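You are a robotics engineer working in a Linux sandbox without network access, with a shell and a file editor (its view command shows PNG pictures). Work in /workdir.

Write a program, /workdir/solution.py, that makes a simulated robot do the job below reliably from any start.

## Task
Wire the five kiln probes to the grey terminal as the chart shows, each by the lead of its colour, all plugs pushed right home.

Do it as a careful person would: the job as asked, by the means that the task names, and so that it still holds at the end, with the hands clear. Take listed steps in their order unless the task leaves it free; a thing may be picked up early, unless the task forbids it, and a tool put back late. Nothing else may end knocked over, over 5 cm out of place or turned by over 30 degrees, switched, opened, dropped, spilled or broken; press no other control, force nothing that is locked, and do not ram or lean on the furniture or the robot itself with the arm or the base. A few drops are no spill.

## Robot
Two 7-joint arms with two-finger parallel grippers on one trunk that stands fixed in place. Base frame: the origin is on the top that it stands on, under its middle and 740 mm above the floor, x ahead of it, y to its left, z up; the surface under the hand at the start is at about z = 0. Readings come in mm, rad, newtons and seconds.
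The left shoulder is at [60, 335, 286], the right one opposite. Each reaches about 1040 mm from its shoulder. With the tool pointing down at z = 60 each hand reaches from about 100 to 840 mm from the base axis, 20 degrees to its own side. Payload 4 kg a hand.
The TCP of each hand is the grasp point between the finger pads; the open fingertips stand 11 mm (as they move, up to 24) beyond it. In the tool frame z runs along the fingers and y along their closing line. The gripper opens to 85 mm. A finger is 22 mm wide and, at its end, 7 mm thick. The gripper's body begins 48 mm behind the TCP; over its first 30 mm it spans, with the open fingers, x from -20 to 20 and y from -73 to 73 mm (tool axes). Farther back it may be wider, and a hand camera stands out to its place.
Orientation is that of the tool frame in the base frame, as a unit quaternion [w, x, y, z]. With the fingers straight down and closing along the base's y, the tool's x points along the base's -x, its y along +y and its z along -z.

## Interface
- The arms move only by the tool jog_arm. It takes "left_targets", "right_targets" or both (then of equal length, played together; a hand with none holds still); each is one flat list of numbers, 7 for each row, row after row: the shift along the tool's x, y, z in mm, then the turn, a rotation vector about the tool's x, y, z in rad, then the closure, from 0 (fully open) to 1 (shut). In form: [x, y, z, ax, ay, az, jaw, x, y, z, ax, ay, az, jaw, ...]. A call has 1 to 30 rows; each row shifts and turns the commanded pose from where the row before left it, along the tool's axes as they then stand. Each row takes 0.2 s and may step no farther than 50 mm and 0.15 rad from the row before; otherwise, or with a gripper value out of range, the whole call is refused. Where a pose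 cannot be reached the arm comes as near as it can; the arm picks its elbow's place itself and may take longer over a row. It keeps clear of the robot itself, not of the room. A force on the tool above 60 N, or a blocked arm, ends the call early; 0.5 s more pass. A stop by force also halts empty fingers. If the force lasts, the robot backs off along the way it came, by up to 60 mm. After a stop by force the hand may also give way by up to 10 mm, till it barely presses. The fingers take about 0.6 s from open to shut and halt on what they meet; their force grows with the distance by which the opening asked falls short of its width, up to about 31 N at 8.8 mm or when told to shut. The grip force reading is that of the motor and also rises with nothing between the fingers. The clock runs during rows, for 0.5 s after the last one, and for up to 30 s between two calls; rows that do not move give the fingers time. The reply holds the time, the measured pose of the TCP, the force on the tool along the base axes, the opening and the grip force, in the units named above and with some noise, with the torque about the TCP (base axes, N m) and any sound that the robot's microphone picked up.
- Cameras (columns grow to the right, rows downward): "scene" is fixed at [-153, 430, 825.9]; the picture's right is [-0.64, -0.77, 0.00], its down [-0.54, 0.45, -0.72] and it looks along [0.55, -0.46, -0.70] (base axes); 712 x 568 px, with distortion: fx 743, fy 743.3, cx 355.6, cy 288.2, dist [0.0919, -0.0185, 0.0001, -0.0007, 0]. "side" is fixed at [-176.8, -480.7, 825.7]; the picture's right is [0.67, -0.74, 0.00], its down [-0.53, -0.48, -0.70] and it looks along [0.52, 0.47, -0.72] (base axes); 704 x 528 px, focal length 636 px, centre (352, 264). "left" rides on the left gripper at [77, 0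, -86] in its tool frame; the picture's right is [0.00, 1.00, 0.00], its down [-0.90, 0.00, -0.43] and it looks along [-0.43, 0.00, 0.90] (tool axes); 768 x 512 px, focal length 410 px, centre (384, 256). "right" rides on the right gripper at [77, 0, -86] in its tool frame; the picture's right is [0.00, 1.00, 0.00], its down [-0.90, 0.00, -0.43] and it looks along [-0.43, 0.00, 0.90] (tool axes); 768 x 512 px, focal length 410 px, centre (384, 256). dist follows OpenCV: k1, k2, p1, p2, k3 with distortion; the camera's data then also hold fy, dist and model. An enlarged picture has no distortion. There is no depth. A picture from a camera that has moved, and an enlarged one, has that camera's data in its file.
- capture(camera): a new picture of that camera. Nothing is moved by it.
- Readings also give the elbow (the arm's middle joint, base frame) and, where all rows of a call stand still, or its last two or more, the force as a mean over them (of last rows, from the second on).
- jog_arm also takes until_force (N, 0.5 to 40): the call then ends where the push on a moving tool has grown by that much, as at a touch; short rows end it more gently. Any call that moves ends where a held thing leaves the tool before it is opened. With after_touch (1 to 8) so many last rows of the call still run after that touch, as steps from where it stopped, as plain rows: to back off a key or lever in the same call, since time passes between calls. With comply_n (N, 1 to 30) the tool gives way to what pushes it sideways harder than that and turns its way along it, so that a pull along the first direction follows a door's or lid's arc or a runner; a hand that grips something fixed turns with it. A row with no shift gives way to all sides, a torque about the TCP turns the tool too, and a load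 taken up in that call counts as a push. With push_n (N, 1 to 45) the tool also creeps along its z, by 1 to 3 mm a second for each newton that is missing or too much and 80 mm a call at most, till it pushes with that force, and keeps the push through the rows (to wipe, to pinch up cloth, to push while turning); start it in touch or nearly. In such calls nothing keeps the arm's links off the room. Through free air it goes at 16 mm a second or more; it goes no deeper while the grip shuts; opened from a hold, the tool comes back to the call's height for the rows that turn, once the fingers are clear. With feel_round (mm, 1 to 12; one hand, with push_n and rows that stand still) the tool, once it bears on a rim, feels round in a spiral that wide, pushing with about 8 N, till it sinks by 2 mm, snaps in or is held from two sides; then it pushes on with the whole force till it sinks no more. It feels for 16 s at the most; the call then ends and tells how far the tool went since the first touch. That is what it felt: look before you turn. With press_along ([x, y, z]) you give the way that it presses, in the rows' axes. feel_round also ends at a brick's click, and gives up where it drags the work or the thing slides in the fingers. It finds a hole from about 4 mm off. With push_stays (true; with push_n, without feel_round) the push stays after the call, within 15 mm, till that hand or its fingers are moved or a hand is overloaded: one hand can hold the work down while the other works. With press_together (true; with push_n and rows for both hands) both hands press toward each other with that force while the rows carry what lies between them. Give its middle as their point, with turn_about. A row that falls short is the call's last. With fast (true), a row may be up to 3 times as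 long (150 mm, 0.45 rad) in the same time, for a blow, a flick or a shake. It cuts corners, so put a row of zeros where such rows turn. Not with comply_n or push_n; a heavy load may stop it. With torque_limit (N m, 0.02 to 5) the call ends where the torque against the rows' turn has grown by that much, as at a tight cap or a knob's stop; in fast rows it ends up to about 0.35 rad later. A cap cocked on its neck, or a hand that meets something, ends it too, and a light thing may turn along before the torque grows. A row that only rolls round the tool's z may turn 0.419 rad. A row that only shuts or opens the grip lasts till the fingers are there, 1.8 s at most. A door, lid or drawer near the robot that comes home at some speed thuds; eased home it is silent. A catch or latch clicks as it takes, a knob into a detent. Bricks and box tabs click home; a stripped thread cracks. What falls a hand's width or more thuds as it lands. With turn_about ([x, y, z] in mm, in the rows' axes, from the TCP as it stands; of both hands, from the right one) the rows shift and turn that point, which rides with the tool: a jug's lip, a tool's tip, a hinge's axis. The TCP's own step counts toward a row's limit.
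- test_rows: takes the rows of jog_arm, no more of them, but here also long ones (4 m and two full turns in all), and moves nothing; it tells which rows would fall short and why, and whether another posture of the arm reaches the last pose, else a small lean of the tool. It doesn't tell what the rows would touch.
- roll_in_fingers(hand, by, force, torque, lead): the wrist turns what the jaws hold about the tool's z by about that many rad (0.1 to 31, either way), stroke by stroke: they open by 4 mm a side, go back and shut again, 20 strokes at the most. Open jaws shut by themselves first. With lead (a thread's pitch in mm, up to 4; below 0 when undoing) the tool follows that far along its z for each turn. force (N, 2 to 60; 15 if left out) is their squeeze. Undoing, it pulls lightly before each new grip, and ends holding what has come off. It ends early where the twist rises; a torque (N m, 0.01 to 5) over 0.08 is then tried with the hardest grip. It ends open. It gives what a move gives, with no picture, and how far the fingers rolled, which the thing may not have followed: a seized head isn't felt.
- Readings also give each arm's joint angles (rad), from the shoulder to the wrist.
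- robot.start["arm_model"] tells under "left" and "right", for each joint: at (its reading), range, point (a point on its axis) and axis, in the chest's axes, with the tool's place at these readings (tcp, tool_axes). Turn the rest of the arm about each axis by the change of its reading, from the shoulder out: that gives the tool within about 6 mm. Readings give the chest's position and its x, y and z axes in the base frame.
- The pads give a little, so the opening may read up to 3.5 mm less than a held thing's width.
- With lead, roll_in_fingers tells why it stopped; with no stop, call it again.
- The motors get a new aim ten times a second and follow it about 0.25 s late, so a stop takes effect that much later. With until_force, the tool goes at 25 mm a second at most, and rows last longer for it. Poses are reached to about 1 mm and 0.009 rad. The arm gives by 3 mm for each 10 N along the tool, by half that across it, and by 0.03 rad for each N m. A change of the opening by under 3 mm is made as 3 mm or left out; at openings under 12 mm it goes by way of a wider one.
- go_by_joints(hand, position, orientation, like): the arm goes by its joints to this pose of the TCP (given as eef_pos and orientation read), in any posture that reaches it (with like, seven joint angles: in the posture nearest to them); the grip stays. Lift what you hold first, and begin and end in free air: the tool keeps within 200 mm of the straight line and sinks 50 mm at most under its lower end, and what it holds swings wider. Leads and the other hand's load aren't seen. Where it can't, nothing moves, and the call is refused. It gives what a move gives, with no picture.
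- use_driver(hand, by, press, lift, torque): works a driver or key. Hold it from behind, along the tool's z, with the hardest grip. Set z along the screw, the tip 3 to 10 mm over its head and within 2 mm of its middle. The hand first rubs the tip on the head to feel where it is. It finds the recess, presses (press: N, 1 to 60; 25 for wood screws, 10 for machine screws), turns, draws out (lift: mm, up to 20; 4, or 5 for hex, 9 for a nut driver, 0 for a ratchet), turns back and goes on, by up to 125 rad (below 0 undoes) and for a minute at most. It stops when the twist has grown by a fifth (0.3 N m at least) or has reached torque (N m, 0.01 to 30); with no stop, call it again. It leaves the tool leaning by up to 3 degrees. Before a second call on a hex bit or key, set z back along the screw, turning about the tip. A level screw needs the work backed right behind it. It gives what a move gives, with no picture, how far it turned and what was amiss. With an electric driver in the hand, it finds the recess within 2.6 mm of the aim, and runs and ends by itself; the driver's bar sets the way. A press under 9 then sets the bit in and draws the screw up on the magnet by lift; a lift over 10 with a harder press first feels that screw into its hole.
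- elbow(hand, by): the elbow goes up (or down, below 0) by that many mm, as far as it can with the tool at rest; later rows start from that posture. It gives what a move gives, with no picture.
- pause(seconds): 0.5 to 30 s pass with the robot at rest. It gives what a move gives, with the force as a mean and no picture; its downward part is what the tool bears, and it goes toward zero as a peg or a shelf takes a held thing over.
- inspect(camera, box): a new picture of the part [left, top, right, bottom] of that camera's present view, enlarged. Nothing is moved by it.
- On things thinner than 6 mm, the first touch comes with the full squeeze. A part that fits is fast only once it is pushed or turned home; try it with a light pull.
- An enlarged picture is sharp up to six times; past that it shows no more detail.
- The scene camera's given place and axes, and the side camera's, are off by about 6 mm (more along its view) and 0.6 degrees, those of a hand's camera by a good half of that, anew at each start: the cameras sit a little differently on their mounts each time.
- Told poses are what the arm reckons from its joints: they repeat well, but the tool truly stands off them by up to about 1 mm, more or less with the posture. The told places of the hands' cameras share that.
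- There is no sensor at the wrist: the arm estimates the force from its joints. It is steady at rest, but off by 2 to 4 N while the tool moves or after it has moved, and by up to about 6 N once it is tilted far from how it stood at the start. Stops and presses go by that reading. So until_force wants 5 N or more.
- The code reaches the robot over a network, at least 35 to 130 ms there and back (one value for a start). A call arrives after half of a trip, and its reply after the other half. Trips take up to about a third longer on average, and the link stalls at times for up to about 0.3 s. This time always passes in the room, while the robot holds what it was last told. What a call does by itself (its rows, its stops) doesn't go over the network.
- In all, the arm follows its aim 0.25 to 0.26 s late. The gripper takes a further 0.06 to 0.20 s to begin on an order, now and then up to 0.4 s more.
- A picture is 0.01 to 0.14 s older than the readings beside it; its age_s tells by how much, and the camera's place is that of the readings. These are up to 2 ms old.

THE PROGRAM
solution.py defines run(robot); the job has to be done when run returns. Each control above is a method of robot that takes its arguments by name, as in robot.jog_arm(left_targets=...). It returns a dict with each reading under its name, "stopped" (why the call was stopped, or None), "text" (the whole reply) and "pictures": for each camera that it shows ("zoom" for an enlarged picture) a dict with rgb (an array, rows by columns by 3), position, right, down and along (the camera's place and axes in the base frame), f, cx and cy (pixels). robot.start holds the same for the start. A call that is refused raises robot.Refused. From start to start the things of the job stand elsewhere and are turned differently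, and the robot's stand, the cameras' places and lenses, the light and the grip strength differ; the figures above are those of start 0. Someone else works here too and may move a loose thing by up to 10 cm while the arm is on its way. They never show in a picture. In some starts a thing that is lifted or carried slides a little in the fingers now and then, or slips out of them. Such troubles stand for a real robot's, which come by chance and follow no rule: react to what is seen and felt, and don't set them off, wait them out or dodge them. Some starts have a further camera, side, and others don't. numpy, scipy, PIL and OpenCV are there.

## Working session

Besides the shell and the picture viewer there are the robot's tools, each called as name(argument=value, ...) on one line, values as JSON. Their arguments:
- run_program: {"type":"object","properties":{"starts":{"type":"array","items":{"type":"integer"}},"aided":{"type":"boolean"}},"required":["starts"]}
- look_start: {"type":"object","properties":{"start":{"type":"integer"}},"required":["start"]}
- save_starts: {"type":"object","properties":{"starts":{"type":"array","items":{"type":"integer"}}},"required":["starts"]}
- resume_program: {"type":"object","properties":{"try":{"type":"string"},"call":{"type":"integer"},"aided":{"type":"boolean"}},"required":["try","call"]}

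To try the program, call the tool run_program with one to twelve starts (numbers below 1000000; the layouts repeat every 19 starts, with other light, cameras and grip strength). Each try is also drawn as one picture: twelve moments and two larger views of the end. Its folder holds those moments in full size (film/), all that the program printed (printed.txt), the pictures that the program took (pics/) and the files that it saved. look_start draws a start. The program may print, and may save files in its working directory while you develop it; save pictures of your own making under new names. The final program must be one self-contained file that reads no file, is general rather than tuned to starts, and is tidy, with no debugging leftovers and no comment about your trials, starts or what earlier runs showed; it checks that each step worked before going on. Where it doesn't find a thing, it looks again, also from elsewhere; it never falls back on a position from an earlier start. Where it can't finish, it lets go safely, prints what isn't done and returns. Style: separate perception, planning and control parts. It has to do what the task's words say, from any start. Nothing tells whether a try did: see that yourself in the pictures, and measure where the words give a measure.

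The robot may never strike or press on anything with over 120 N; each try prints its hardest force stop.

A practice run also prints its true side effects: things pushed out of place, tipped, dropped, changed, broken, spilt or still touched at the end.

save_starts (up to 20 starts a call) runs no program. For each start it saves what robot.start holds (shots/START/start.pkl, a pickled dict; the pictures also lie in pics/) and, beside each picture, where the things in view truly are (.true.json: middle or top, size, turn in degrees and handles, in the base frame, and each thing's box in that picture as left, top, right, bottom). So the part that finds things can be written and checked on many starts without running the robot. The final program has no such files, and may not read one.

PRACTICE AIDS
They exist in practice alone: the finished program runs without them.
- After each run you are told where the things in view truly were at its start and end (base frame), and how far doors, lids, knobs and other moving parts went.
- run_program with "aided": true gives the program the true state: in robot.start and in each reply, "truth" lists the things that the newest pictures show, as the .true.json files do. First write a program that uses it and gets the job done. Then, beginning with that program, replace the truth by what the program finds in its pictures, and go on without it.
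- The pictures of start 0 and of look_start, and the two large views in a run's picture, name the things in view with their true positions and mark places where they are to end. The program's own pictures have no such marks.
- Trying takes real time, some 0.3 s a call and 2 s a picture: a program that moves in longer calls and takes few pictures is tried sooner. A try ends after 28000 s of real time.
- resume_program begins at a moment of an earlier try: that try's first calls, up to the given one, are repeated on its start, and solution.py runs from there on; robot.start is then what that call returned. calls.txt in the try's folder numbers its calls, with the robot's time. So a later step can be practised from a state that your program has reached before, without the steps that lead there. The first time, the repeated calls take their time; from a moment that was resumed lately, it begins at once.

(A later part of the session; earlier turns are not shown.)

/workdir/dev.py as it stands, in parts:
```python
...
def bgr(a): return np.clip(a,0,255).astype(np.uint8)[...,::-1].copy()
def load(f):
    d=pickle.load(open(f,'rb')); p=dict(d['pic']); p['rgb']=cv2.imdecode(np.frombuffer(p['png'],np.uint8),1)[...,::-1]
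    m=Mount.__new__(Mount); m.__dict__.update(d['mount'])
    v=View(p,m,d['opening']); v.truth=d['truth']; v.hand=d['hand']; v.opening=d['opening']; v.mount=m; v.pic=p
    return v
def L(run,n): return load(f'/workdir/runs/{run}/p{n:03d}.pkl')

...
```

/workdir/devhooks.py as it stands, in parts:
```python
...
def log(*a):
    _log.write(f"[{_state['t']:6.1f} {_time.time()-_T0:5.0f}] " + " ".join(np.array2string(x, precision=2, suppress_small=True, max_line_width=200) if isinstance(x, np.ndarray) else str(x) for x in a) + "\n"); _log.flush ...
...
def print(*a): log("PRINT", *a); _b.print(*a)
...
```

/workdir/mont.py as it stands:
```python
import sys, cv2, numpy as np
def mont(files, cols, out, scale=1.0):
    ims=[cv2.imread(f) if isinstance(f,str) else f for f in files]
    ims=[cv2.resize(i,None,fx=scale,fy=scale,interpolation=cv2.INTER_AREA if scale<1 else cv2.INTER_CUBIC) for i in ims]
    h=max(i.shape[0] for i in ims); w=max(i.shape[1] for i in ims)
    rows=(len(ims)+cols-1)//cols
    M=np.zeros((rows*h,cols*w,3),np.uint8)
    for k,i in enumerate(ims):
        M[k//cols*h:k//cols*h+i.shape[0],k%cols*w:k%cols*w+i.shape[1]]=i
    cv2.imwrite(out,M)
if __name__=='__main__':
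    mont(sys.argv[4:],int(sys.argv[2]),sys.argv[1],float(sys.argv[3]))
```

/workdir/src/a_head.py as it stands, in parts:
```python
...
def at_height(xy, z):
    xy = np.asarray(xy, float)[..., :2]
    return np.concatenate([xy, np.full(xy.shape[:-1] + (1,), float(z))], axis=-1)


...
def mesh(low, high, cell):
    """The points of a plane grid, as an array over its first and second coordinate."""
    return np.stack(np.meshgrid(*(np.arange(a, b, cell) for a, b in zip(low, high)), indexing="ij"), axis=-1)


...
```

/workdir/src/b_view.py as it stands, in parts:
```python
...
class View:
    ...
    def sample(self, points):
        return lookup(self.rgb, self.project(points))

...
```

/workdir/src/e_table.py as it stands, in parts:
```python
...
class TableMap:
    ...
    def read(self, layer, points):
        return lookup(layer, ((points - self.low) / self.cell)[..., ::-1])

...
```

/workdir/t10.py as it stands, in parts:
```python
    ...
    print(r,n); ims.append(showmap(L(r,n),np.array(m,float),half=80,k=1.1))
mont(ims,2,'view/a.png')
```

View /workdir/runs/010_start28/film.png

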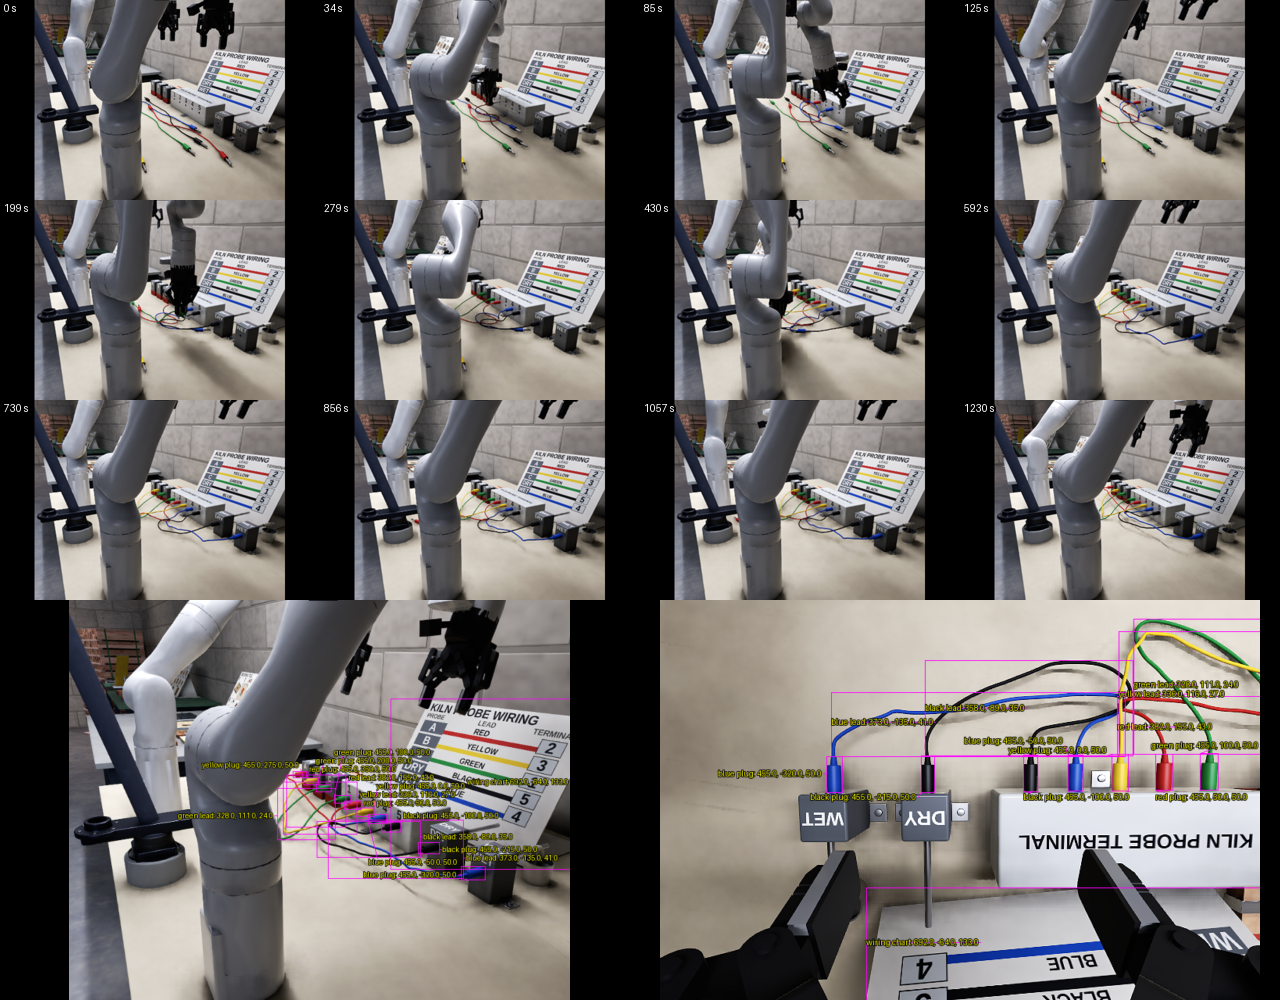

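```bash
cd /workdir && cat > steps.py <<'EOF'
# steps.py RUN first last : top views of the table before each step
import sys,re
from dev import *
run=sys.argv[1]; a,b=int(sys.argv[2]),int(sys.argv[3])
txt=open(f'runs/{run}/log.txt').read().split('\n')
face=[float(l.split('ROW')[1].split()[0]) for l in txt if ' ROW ' in l][0]
pics={}
S=[];recent=[]
for l in txt:
    m=re.search(r"PIC p(\d+) capture \{'camera': '(\w+)'",l)
    if m: recent.append(int(m[1]))
    if ' CLOSE' in l or ' HOLD' in l or ' ROW ' in l: recent=[]
    if ' STEP ' in l: S.append([l,recent[:2],[]]); recent=[]
    elif S and re.search('CLOSE none|PLACE|PRINT',l): S[-1][2].append(l[15:])
ims=[];cell=1.5
for k,(l,ns,ex) in enumerate(S):
    if not a<=k<=b or len(ns)<2: continue
    pts=at_height(mesh((40,-480),(face+20,480),cell),7.5)
    vl,vr=(L(run,n) for n in ns)
    w=(pts[...,1]>0)[...,None]
    im=bgr(np.where(w,vl.sample(pts),vr.sample(pts)))[::-1,::-1].copy()
    P=lambda q:(int((480-q[1])/cell),int((face+20-q[0])/cell))
    m=re.search(r'STEP (\w+) (\w+) (\w+) at \[([^\]]*)\].*-> (\[[^\]]*\]|None) cost (\S+)',l)
    xy=np.array(m[4].split(),float); cv2.circle(im,P(xy),14,(255,0,255),1)
    to=None
    if m[5]!='None': to=np.array(m[5][1:-1].split(),float)
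    for e in ex:
        if e.startswith('PLACE'): to=np.array(re.search(r'\[(.*)\]',e)[1].split(),float)
    if to is not None: cv2.arrowedLine(im,P(xy),P(to),(255,0,255),1,cv2.LINE_AA,tipLength=0.05)
    t=f"{k} t{l[1:7].strip()} {m[1][0]} {m[2]} {m[3]} {m[6]} "+" ".join('none' if 'none' in e else e.split(':')[-1][:22] for e in ex if not e.startswith('PLACE'))
    cv2.putText(im,t,(4,im.shape[0]-6),0,0.5,(0,0,0),3); cv2.putText(im,t,(4,im.shape[0]-6),0,0.5,(255,255,255),1)
    ims.append(im)
mont(ims,3,'view/a.png',1.0); print(len(S),'steps')
EOF
cat > show.sh <<'EOF'
#!/bin/bash
# show.sh run [width]
grep -E 'STEP|CLOSE none|PRINT|PLACE|CHECK|REFUSED|Traceback|Error|NOTE|passed' runs/$1/log.txt | sed -E 's/\| seen.*//; s/^\[ *([0-9]+)\.[0-9] +[0-9]+\]/\1/; s/turn 0 pitch 0 aside 0 //; s/STEP //; s/-> None //' | cut -c1-${2:-130}
echo "short: jog $(grep -E 'jog' runs/$1/log.txt | grep -c -E 'short|out of reach') test $(grep -c 'test_rows.*short' runs/$1/log.txt)"
EOF
python3 steps.py 010_start28 0 17; sed -n 1,22p runs/010_start28/log.txt | grep -v PIC | cut -c1-170
```

```text
47 steps
[   2.2     1] #1   go_ l 0  [379.7, 200.0, 350.1] yaw -0.1 pitch 0.0 F [1.5, 0.2, 0.3] op 85.2 0.1 q [-0.37  0.15 -0.87  1.61  0.12  1.43  2.63]  
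[   5.0     6] #3   go_ r 0  [379.8, -200.2, 349.9] yaw 0.0 pitch 0.0 F [0.0, -0.6, -0.7] op 85.2 0.1 q [-0.38  0.15 -0.89  1.61  0.12  1.43  2.63]  
[   7.4     9] #5   jog l 3  [290.5, 120.5, 290.1] yaw 0.2 pitch 21.9 F [-0.3, 1.6, -0.8] op 85.2 0.0 q [-0.32 -0.27 -1.07  2.08  0.03  0.92  2.35]  
[   7.4     9] #5   jog r 3  [290.3, -120.4, 289.7] yaw -0.3 pitch 22.3 F [2.4, 0.1, 0.3] op 85.2 0.0 q [-0.33 -0.28 -1.08  2.08  0.03  0.92  2.36]  
[   9.1    12] #7   jog l 3  [306.8, 210.7, 274.9] yaw -0.3 pitch 25.0 F [-1.0, -1.0, -0.9] op 85.2 0.2 q [-0.12 -0.37 -0.59  2.28 -0.02  0.77  2.68]  
[   9.1    12] #7   jog r 3  [306.9, -208.1, 275.1] yaw 0.4 pitch 24.6 F [2.1, 0.6, 0.4] op 85.2 0.2 q [-0.15 -0.36 -0.61  2.27 -0.03  0.78  2.69]  
[  12.2    18] #12   jog l 9  [387.8, 0.4, 399.2] yaw -0.1 pitch 37.1 F [-0.6, 0.8, 0.5] op 85.2 0.1 q [-0.99 -0.38 -1.7   1.61  0.09  1.01  2.31]  
[  12.2    18] #12   jog r 9  [499.4, -461.0, 380.8] yaw -57.5 pitch 0.3 F [-0.1, -0.9, -0.5] op 85.2 0.1 q [-0.47  0.36 -0.28  1.19  0.1   1.6   2.34]  
[  12.2    21] ROW 457.43001152073737 [('red', 456.0, 349.2), ('yellow', 456.3, 274.6), ('green', 456.6, 200.0), ('blue', 460.4, -321.3), ('black', 459.5, -215.8), ('red'
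[  15.5    23] #15   jog l 9  [426.2, 178.6, 418.6] yaw 0.3 pitch -19.0 F [1.1, -1.5, 0.4] op 85.2 0.1 q [-2.72 -0.45 -2.83  0.98 -0.19  2.05  2.95]  
[  15.5    23] #15   jog r 9  [441.8, -240.1, 414.6] yaw -8.8 pitch -21.8 F [0.6, -3.4, 1.1] op 85.2 0.1 q [-0.09  0.5  -0.46  0.97  0.03  2.05  2.64]  ['right hand out o
[  16.5    23] #16   jog l 1  [427.1, 182.5, 417.0] yaw 0.2 pitch -20.0 F [0.6, -2.6, 1.0] op 85.2 0.0 q [-2.85 -0.45 -3.06  0.98 -0.13  2.05  2.89]  ['left hand out of r
[  17.3    24] #17   jog r 2  [441.3, -237.3, 414.4] yaw -8.3 pitch -21.6 F [0.5, -3.3, 1.5] op 85.2 0.1 q [-0.05  0.49 -0.39  0.97  0.01  2.05  2.67]  ['right hand out o
```

View /workdir/view/a.png

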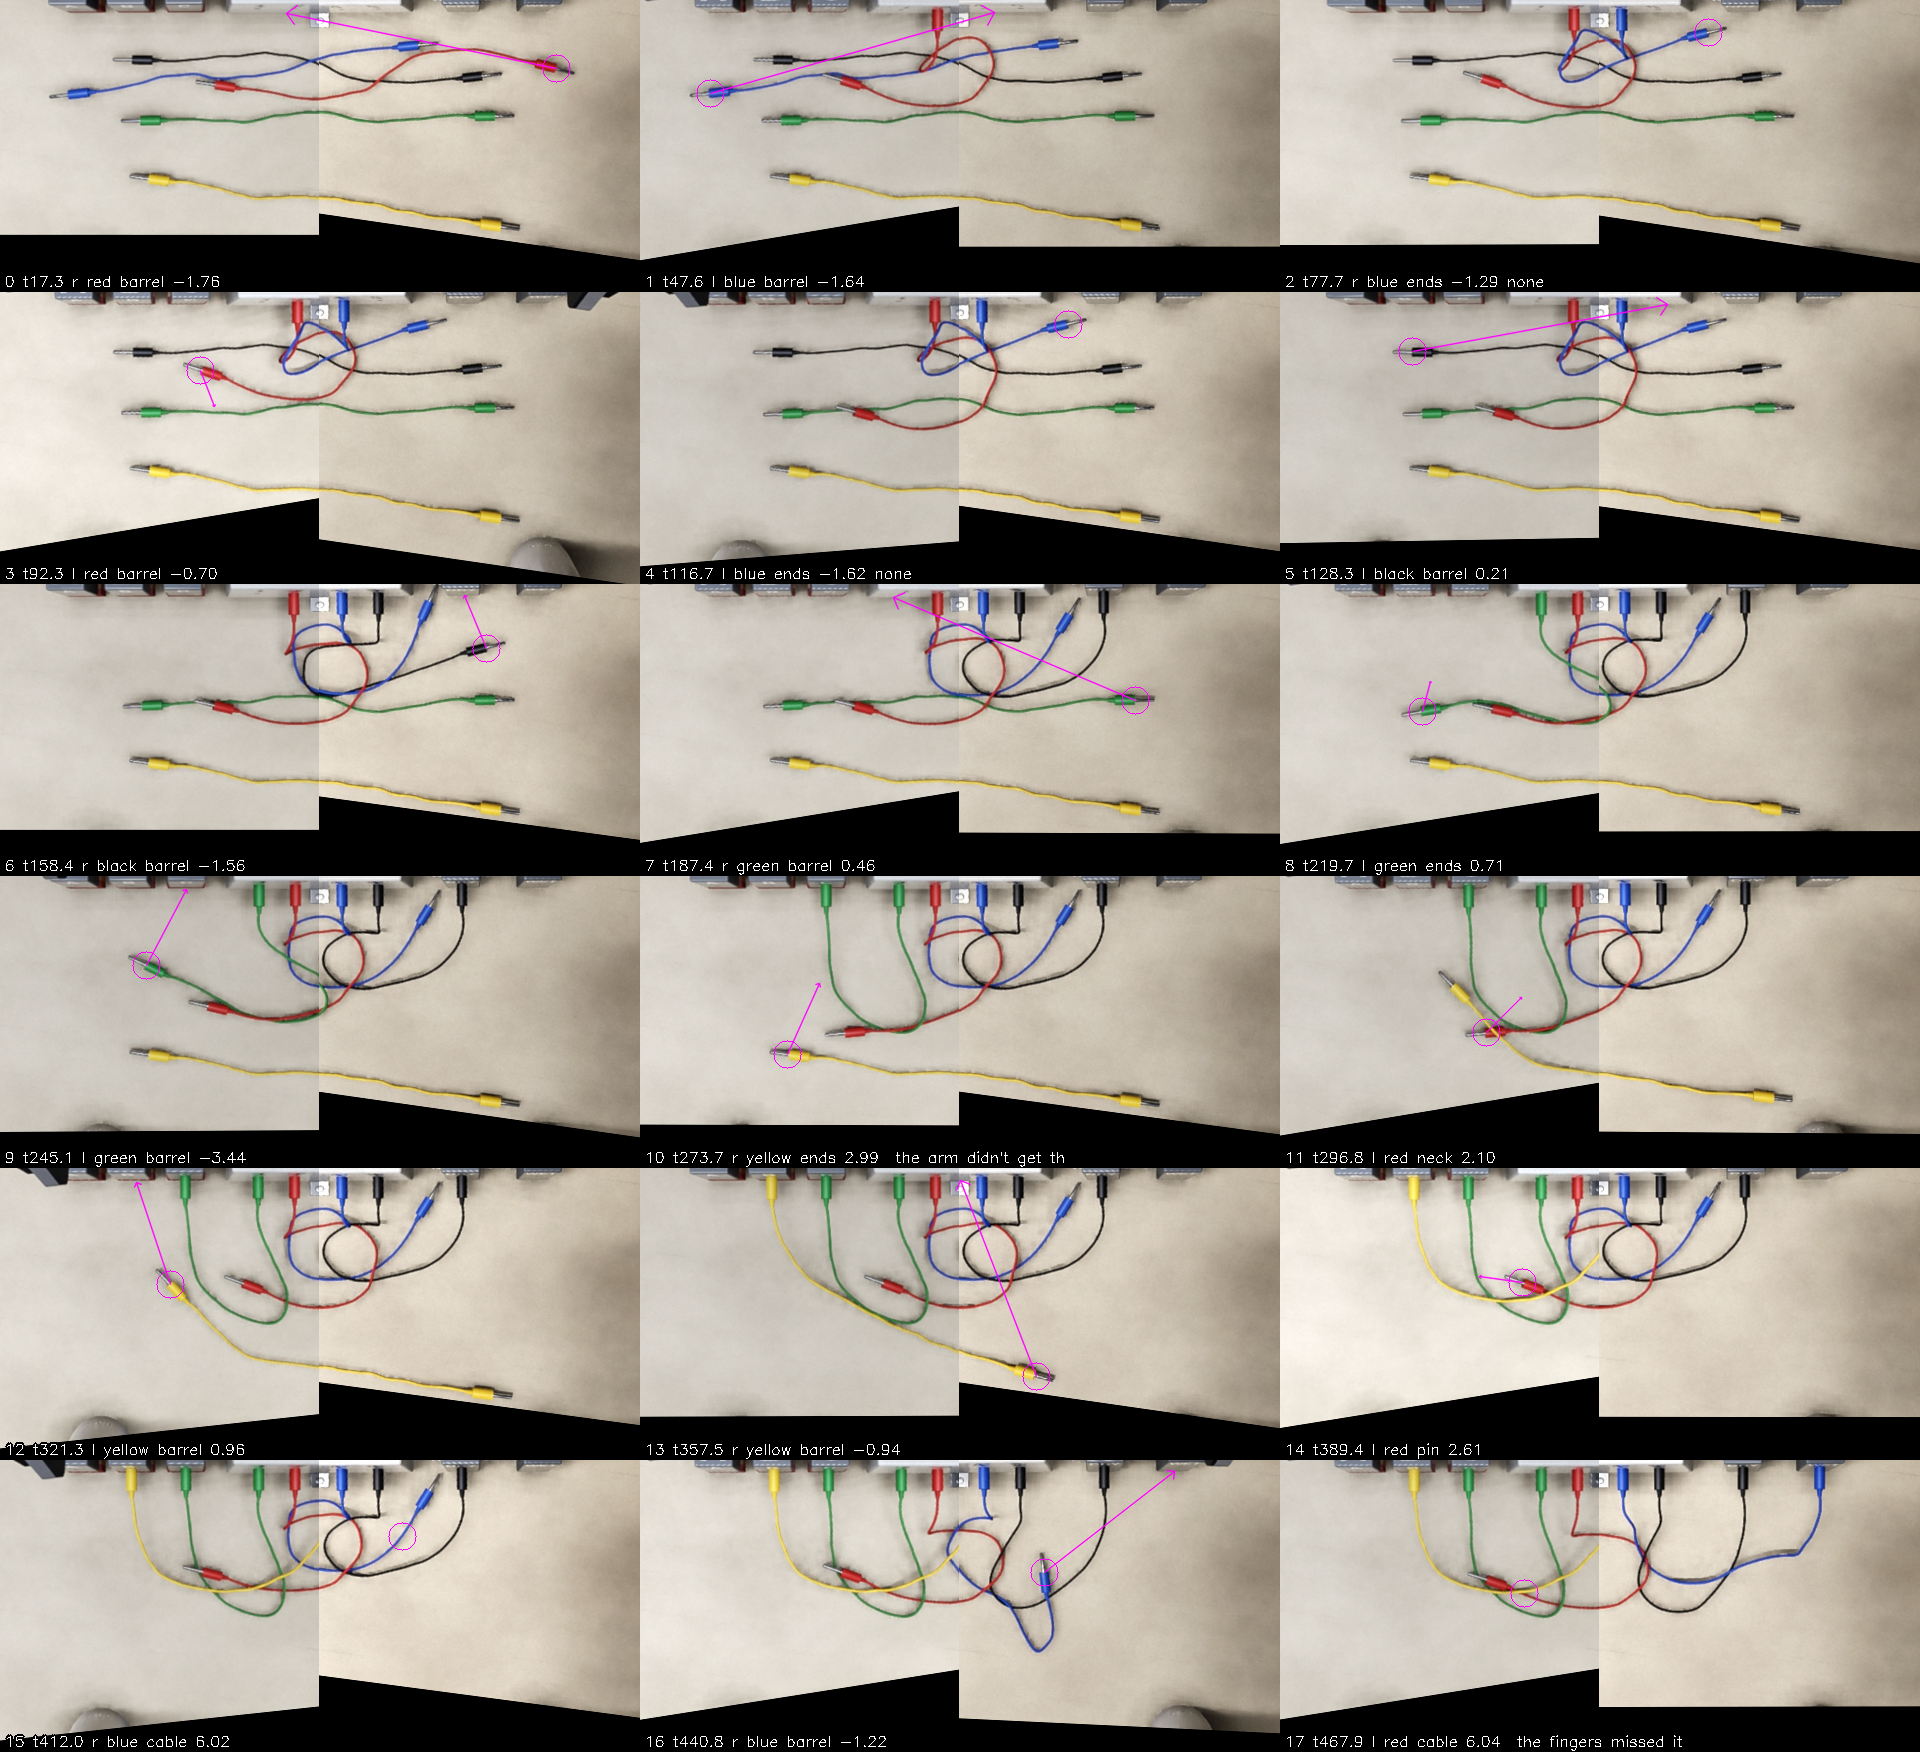

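```bash
cd /workdir && python3 steps.py 010_start28 18 41
```

```text
47 steps
```

View /workdir/view/a.png

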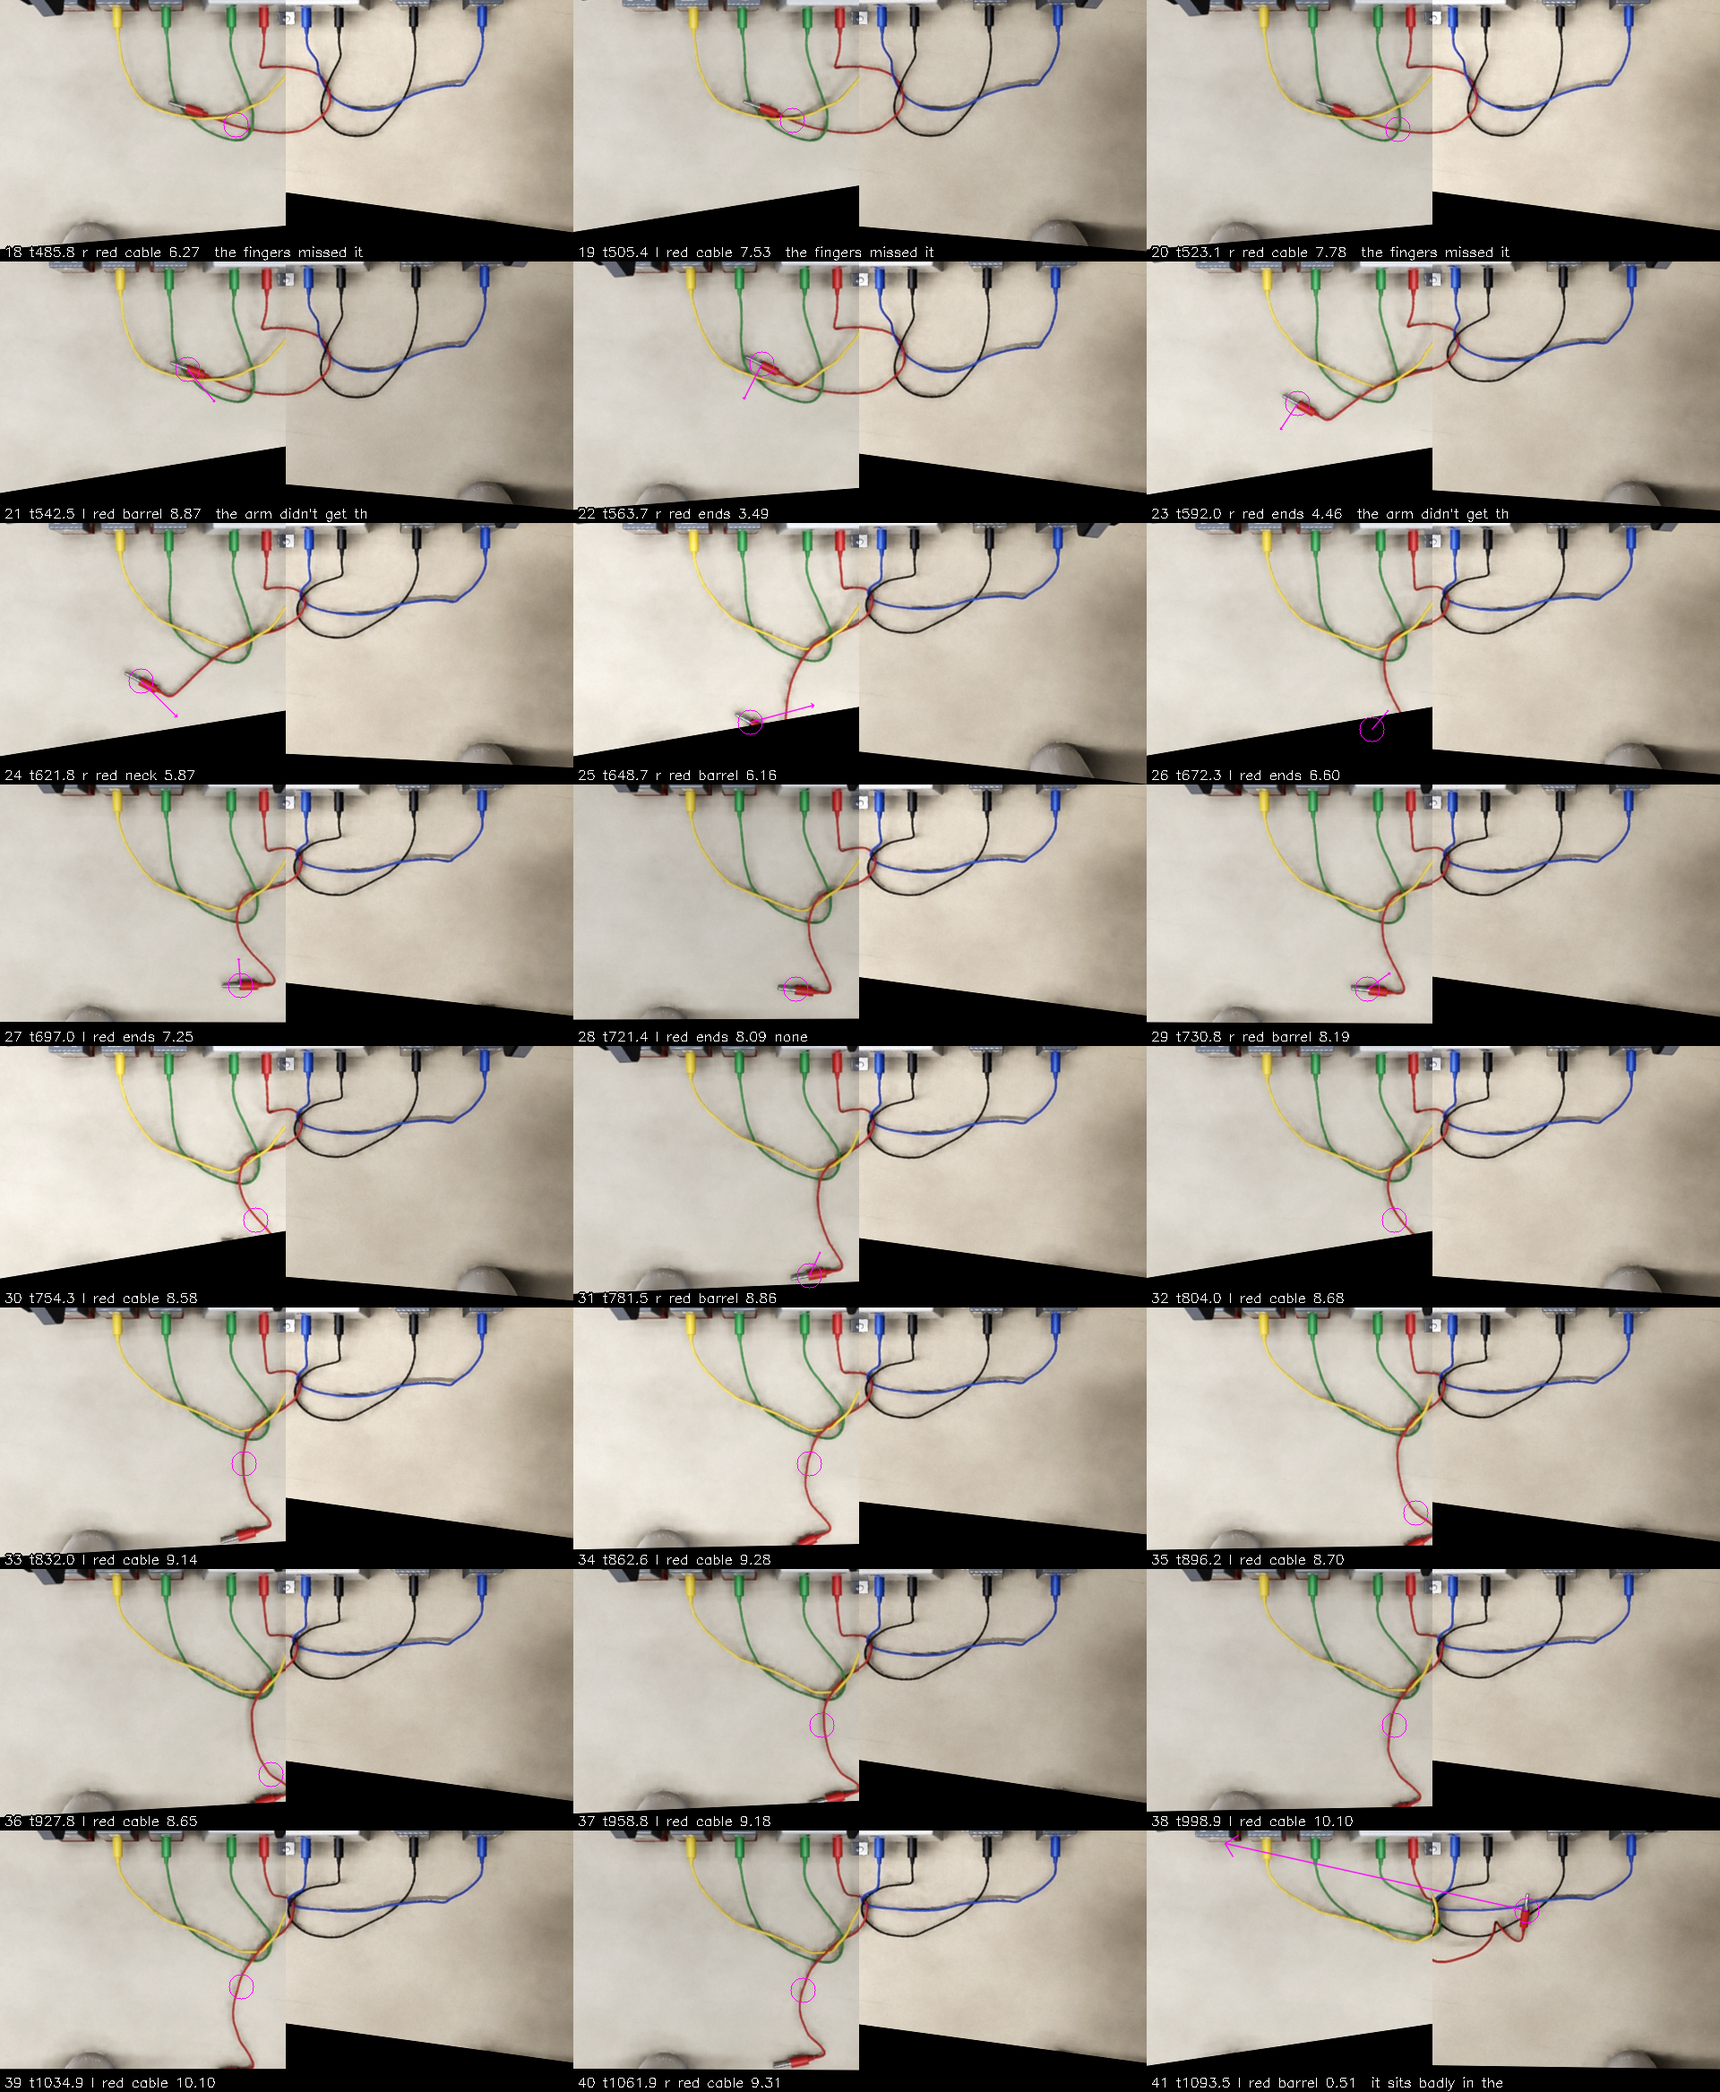

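```bash
cd /workdir && for r in 22 23 21 0; do echo == $r; ./show.sh 010_start$r 105 | grep -v -E "PLACE|CHECK|REFUSED" | sed -E 's/risk 0.00 //; s/ at / /; s/aside 0 //; s/ p[0-9]+ *$//'; done
```

```text
== 22
17 right black barrel [ 327. -146.] yaw -94 -> [ 409. -166.] cost -1.51
65 left black barrel [329. 258.] yaw 75 -> [408. -51.] cost -3.55
79 PRINT The black plug needs another try: it sits badly in the fingers.
95 right black barrel [216. -59.] yaw -21 -> [408. -51.] cost -0.19 risk 0.19
139 right red ends [ 295. -317.] yaw -90 turn 90 pitch -20 cost 0.32
166 right red barrel [ 247. -127.] yaw -101 -> [409. 100.] cost 0.54 risk 0.07
196 left red barrel [281. 193.] yaw 112 -> [408. 401.] cost -3.43
226 left green ends [244. 291.] yaw 90 turn -90 pitch -20 cost 2.47
263 left green barrel [289. 151.] yaw 46 -> [408. 250.] cost 0.58
306 right green neck [ 212. -124.] yaw -86 cost 1.50 risk 0.29
329 left blue ends [ 205. -154.] yaw -70 turn 90 pitch 0 cost 2.62
356 right green barrel [256. -68.] yaw -84 -> [408. 150.] cost -1.34
404 right blue barrel [ 265. -143.] yaw -70 -> [ 408. -271.] cost 1.37 risk 0.31
451 right blue barrel [195. 139.] yaw 87 turn 180 pitch 0 cost 0.81
473 left blue barrel [238. 105.] yaw 85 -> [408.  -1.] cost -1.28
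502 left yellow ends [ 149. -220.] yaw -80 turn 90 pitch 0 cost 2.82
528 right yellow barrel [181. -79.] yaw -78 -> [409.  50.] cost 0.69
582 left yellow ends [148. 399.] yaw 73 turn -90 pitch -40 cost 1.19
592 PRINT The yellow plug needs another try: the fingers missed it.
601 left yellow ends [128. 413.] yaw 96 turn -90 pitch -40 cost 2.70
625 left yellow barrel [327. 469.] yaw 71 -> [408. 325.] cost -3.54
667 PRINT All five probes are wired.
short: jog 13 test 33
== 23
34 right red barrel [ 340. -329.] yaw -90 -> [459. -47.] cost -1.64
64 left red barrel [349. 283.] yaw 45 -> [461. 253.] cost -1.44
91 right green ends [ 417. -404.] yaw -81 turn 90 pitch 0 cost -0.04
114 right green barrel [ 339. -452.] yaw -81 -> [459.   2.] cost 0.37
144 left green ends [418.  74.] yaw 92 turn 90 pitch -40 aside 5 cost 1.00 risk 1.96
174 left green barrel [254.  69.] yaw 114 -> [460. 102.] cost -1.20
204 left blue barrel [186. 114.] yaw 98 -> [ 459. -149.] cost 1.11 risk 0.29
233 right black ends [ 442. -281.] yaw -70 turn -90 pitch -20 cost 0.46
239 CLOSE none p038 black(446,-289,-67;0.8)
247 right blue pin [ 281. -466.] yaw -60 cost 1.21
269 right blue barrel [ 316. -499.] yaw -73 -> [ 459. -420.] cost -1.33 risk 0.03
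298 left black ends [ 445. -286.] yaw -67 turn -90 pitch -40 aside -5 cost 1.12
308 PRINT The black plug needs another try: the arm didn't get there.
316 right black ends [ 442. -282.] yaw -69 turn -90 pitch -20 cost 0.91
322 CLOSE none p050 black(446,-289,-67;0.8)
329 right yellow ends [180. 217.] yaw 86 turn -90 pitch 0 cost 2.86
334 CLOSE none p053 yellow(181,211,87;1.0)
341 right yellow barrel [181. 211.] yaw 87 turn 180 pitch 0 cost 2.87
367 left yellow barrel [255. 133.] yaw 86 -> [460. 177.] cost 3.10
395 right yellow ends [ 189. -223.] yaw -104 turn 90 pitch -20 cost 1.01
419 right yellow barrel [ 284. -167.] yaw -85 -> [459. -97.] cost -1.27
456 right black ends [ 443. -282.] yaw -68 turn -90 pitch -20 aside -5 cost 1.45
486 right black barrel [ 337. -273.] yaw -94 -> [ 459. -315.] cost -1.64
515 left black barrel [304. 557.] yaw -177 -> [ 459. -199.] cost -0.32
522 CLOSE none
530 left black ends [388. 115.] yaw 76 turn -90 pitch 0 aside 5 cost -1.64
551 left black barrel [236.  92.] yaw 114 -> [ 459. -199.] cost -0.70
580 PRINT All five probes are wired.
short: jog 71 test 23
== 21
34 right red ends [ 422. -280.] yaw -87 turn 90 pitch 0 cost -0.08
59 left black ends [421. 367.] yaw 85 turn -90 pitch 0 cost -0.07
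82 right red barrel [ 346. -284.] yaw -93 -> [458. 151.] cost -1.66
114 left red ends [370. 281.] yaw 104 turn -90 pitch 0 cost -0.71
126 PRINT The red plug needs another try: the arm didn't get there.
133 left black barrel [345. 423.] yaw 95 -> [462.   0.] cost 0.34
177 right black barrel [ 348. -107.] yaw -110 -> [ 463. -115.] cost -1.48
208 left red barrel [307. 160.] yaw 110 -> [456. 450.] cost 0.09 risk 1.45
257 left yellow barrel [327. 402.] yaw 84 -> [456. 376.] cost 0.46
303 right green barrel [ 303. -190.] yaw -90 -> [458. 201.] cost 0.47
339 left green ends [278. 410.] yaw 88 turn -90 pitch -20 cost 0.73
362 left green barrel [348. 447.] yaw 69 -> [457. 301.] cost -3.44 risk 0.02
407 left blue ends [253. 322.] yaw 81 turn -90 pitch -20 cost 2.62
432 left blue barrel [318. 183.] yaw 37 -> [461.  50.] cost 0.87 risk 0.41
476 left blue barrel [ 231. -258.] yaw -52 turn 180 pitch 0 cost 1.09
500 right blue barrel [ 296. -151.] yaw -44 -> [ 463. -221.] cost -1.13 risk 0.15
536 left yellow cable [351. 189.] yaw 105 cost 7.64
547 PRINT The yellow plug needs another try: the fingers missed it.
554 right yellow cable [382.  71.] yaw -70 cost 7.85 risk 1.15
558 CLOSE none p069 black(382,130,97;0.7)
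563 right yellow cable [382.  69.] yaw -70 cost 8.09 risk 0.96
568 CLOSE none p072 black(383,129,97;0.7)
574 right yellow cable [385.  84.] yaw -70 cost 8.79 risk 1.06
604 right yellow ends [397. -24.] yaw -73 turn -90 pitch -20 aside -5 cost 0.85 risk 1.95
610 CLOSE none p078 yellow(394,-24,-74;1.0)
618 left yellow ends [394. -24.] yaw -74 turn -90 pitch -20 cost 2.91 risk 4.00
648 right yellow barrel [262. -16.] yaw -90 -> [459. 101.] cost -1.15 risk 0.06
698 PRINT All five probes are wired.
short: jog 66 test 0
== 0
18 right red barrel [ 338. -283.] yaw -90 -> [459.  50.] cost -1.64
49 left red barrel [335. 346.] yaw 78 -> [460. 351.] cost -1.42
79 left black ends [426. 230.] yaw 90 turn -90 pitch 0 cost -0.10
103 left black barrel [307. 183.] yaw 106 -> [ 459. -100.] cost 0.51 risk 0.07
136 left black ends [ 402. -299.] yaw -90 turn 90 pitch 0 cost -1.54
160 right black barrel [ 319. -212.] yaw -126 -> [ 459. -215.] cost -1.40
191 left green barrel [302. 249.] yaw 74 -> [460. 200.] cost 0.59
220 right green barrel [ 295. -229.] yaw -87 -> [459. 100.] cost -1.29 risk 0.01
251 left blue barrel [238. 132.] yaw 90 -> [459. -49.] cost 0.95 risk 0.28
280 right blue pin [ 295. -426.] yaw -71 turn 180 pitch 0 cost 1.67 risk 0.01
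289 CLOSE none p046 blue(295,-423,-71;0.7)
299 left yellow ends [ 187. -267.] yaw -86 turn 90 pitch -20 cost 3.06
324 right yellow barrel [ 324. -222.] yaw -90 -> [458.   1.] cost 0.40
354 right blue pin [ 295. -426.] yaw -72 turn 180 pitch 0 cost 2.12 risk 0.01
364 CLOSE none p056 blue(294,-422,-71;0.7)
379 left yellow ends [118. 297.] yaw 86 turn -90 pitch -40 cost 1.39
404 left yellow barrel [301. 160.] yaw 48 -> [460. 276.] cost -1.29
432 right blue ends [ 295. -426.] yaw -71 turn 90 pitch -20 cost 0.73
436 CLOSE none p068 blue(296,-425,-71;1.0)
442 right blue ends [ 296. -425.] yaw -71 turn 90 pitch -20 cost 4.53 risk 3.35
465 right blue barrel [ 346. -430.] yaw -75 -> [ 459. -320.] cost -3.44 risk 0.01
491 PRINT All five probes are wired.
short: jog 58 test 28
```

```bash
cd /workdir && cat kin.py; python3 - <<'EOF'
import pickle
st=pickle.load(open('/workdir/shots/0/start.pkl','rb'))
for j in st['arm_model']['left']['joints'] if 'joints' in st['arm_model']['left'] else [st['arm_model']['left']]: print(j)
EOF
for r in 0 21 22 23 31; do grep -E 'jog' runs/010_start$r/log.txt | grep -E 'short|out of reach' | grep -v -E " 2\.0[56] " | sed -E 's/^\[ *([0-9]+)\.[0-9] +[0-9]+\]/\1/; s/F \[[^]]*\] //; s/out of reach, approached as far as the arm can//' | cut -c1-230 | head -8; echo; done
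```

```text
import numpy as np
from scipy.spatial.transform import Rotation
from scipy import optimize
class Arm:
    def __init__(s,m,chest=(0,0,286)):
        s.q0=np.array(m['at']); s.p=np.array(m['point'])+chest; s.a=np.array(m['axis']); s.a/=np.linalg.norm(s.a,axis=1)[:,None]
        s.tcp=np.array(m['tcp'])+chest; s.R=np.array(m['tool_axes']).T; s.lim=np.array(m['range'])
    def fk(s,q):
        R=np.eye(3); t=np.zeros(3); P=[];A=[]
        for k in range(7):
            P.append(R@s.p[k]+t); A.append(R@s.a[k])
            r=Rotation.from_rotvec(s.a[k]*(q[k]-s.q0[k])).as_matrix()
            t=R@(s.p[k]-r@s.p[k])+t; R=R@r
        return R@s.tcp+t,R@s.R,np.array(P),np.array(A)
    def jac(s,q):
        p,R,P,A=s.fk(q); return np.vstack([np.cross(A,p-P).T/1000,A.T])
    def swing(s,q,side):
        p,R,P,A=s.fk(q); S,E,W=P[1],P[3],P[5]
        u=(W-S)/np.linalg.norm(W-S); out=np.cross([0,0,1],u)*side; out/=np.linalg.norm(out); top=np.cross(u,out)*side
        return np.degrees(np.arctan2((E-S)@out,(E-S)@top))
    def ik(s,pos,Rg,swing,side,q):
        def f(q):
            p,R,_,_=s.fk(q); return np.r_[(p-pos)/300,Rotation.from_matrix(R@Rg.T).as_rotvec(),np.radians(s.swing(q,side)-swing)]
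        r=optimize.least_squares(f,q); return r.x,r.cost
{'at': [-0.08029, 0.24155, -0.6072, 1.48667, 0.13753, 1.45578, 2.61223], 'range': [[-3.05433, 3.05433], [-2.19911, 2.19911], [-3.05433, 3.05433], [0.03491, 2.53073], [-3.05433, 3.05433], [-2.04204, 2.04204], [-3.05433, 3.05433]], 'point': [[60.0, 330.0, -128.3], [59.6, 335.4, 0.0], [109.2, 345.7, 204.3], [156.3, 344.3, 409.5], [331.9, 234.3, 386.5], [422.7, 181.0, 374.4], [422.7, 180.8, 207.0]], 'axis': [[0.0, 0.0, -1.0], [-0.0802, 0.9968, 0.0], [0.2384, 0.0192, 0.971], [0.4863, 0.8631, -0.1364], [0.8577, -0.5013, -0.1142], [0.5046, 0.8634, -0.0003], [0.0004, -0.0005, -1.0]], 'slides': [False, False, False, False, False, False, False], 'tcp': [422.7, 180.7, 64.9], 'tool_axes': [[-1.0, -0.0005, -0.0004], [-0.0005, 1.0, -0.0005], [0.0004, -0.0005, -1.0]]}
18 #17   jog r 1  [430.0, -180.5, 417.4] yaw -0.1 pitch -19.2 op 85.1 0.0 q [-2.84 -0.45 -3.05  0.97 -0.12  2.04  2.88]  ['right hand : row 1 (row 1: joint 3, 6 at its end (1 is at the shoulder); short by 20.0 mm and 0.122 rad)']
278 #195   jog l 3  [434.6, 178.4, 395.2] yaw 0.1 pitch -23.5 op 28.4 0.1 q [ 0.12  0.55 -0.37  0.96  0.01  2.04  2.67]  ['left hand : row 3 (row 3: joint 6 at its end (1 is at the shoulder); short by 32.0 mm and 0.035 rad)']


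263 #199   jog r 4  [382.6, -199.1, 416.9] yaw -0.2 pitch -25.1 op 85.1 0.0 q [-0.04  0.44 -0.56  1.1   0.01  2.04  2.63]  ['right hand : row 4 (row 4: joint 6 at its end (1 is at the shoulder); short by 4.0 mm and 0.0 rad)']

305 #200   jog l 26  [361.0, -197.7, 190.9] yaw 161.9 pitch -36.1 op 84.6 0.1 q [-1.3  -0.81 -2.12  1.61 -0.39  0.58 -0.57]  ["left hand : row 21 (row 21: the arm would meet the robot's body; short by 12.0 mm and 0.07 rad)"]
308 #201   jog l 6  [345.8, -279.6, 146.3] yaw -168.9 pitch -38.9 op 84.6 0.1 q [-1.47 -1.14 -2.3   0.89 -0.07  1.2  -1.44]  ['left hand : row 5 (row 5: the arm would meet the other arm; short by 15.0 mm and 0.087 rad)']

575 #405   jog l 12  [127.3, -272.1, 129.4] yaw 45.4 pitch -33.5 op 30.0 24.2 q [ 0.86  0.82 -0.58  1.56 -0.2   0.59  1.28]  ['left hand : row 2 (row 2: the arm would meet the other arm; short by 3.0 mm and 0.07 rad)']
575 #406   jog l 8  [127.6, -272.4, 129.7] yaw 45.4 pitch -33.5 op 30.0 25.2 q [ 0.86  0.82 -0.58  1.56 -0.2   0.59  1.28]  ['left hand : row 1 (row 1: the arm would meet the other arm; short by 0.0 mm and 0.122 rad)']
583 #409   jog l 17  [127.8, -271.9, 126.9] yaw 45.4 pitch -33.6 op 42.2 0.0 q [ 0.87  0.83 -0.57  1.55 -0.21  0.59  1.29]  ['left hand : row 3 (row 3: the arm would meet the other arm; short by 4.0 mm and 0.0 rad)']
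602 #431   jog l 12  [138.6, -266.1, 129.8] yaw 47.6 pitch -29.0 op 30.0 25.1 q [ 0.96  0.77 -0.43  1.54 -0.25  0.64  1.25]  ['left hand : row 3 (row 3: the arm would meet the other arm; short by 3.0 mm and 0.07 rad)']
603 #432   jog l 7  [138.5, -266.1, 129.6] yaw 47.5 pitch -29.1 op 30.0 24.9 q [ 0.96  0.77 -0.43  1.54 -0.25  0.64  1.25]  ['left hand : row 1 (row 1: the arm would meet the other arm; short by 0.0 mm and 0.122 rad)']
622 #450   jog l 5  [73.7, -175.3, 129.7] yaw 100.0 pitch -0.2 op 18.1 0.0 q [ 1.68  0.64  0.23  1.57 -0.17  0.95 -0.01]  ['left hand : row 1 (row 1: the arm would meet the other arm; short by 14.0 mm and 0.087 rad)']
```

```bash
cd /workdir && python3 steps.py 010_start21 0 20
```

```text
22 steps
```

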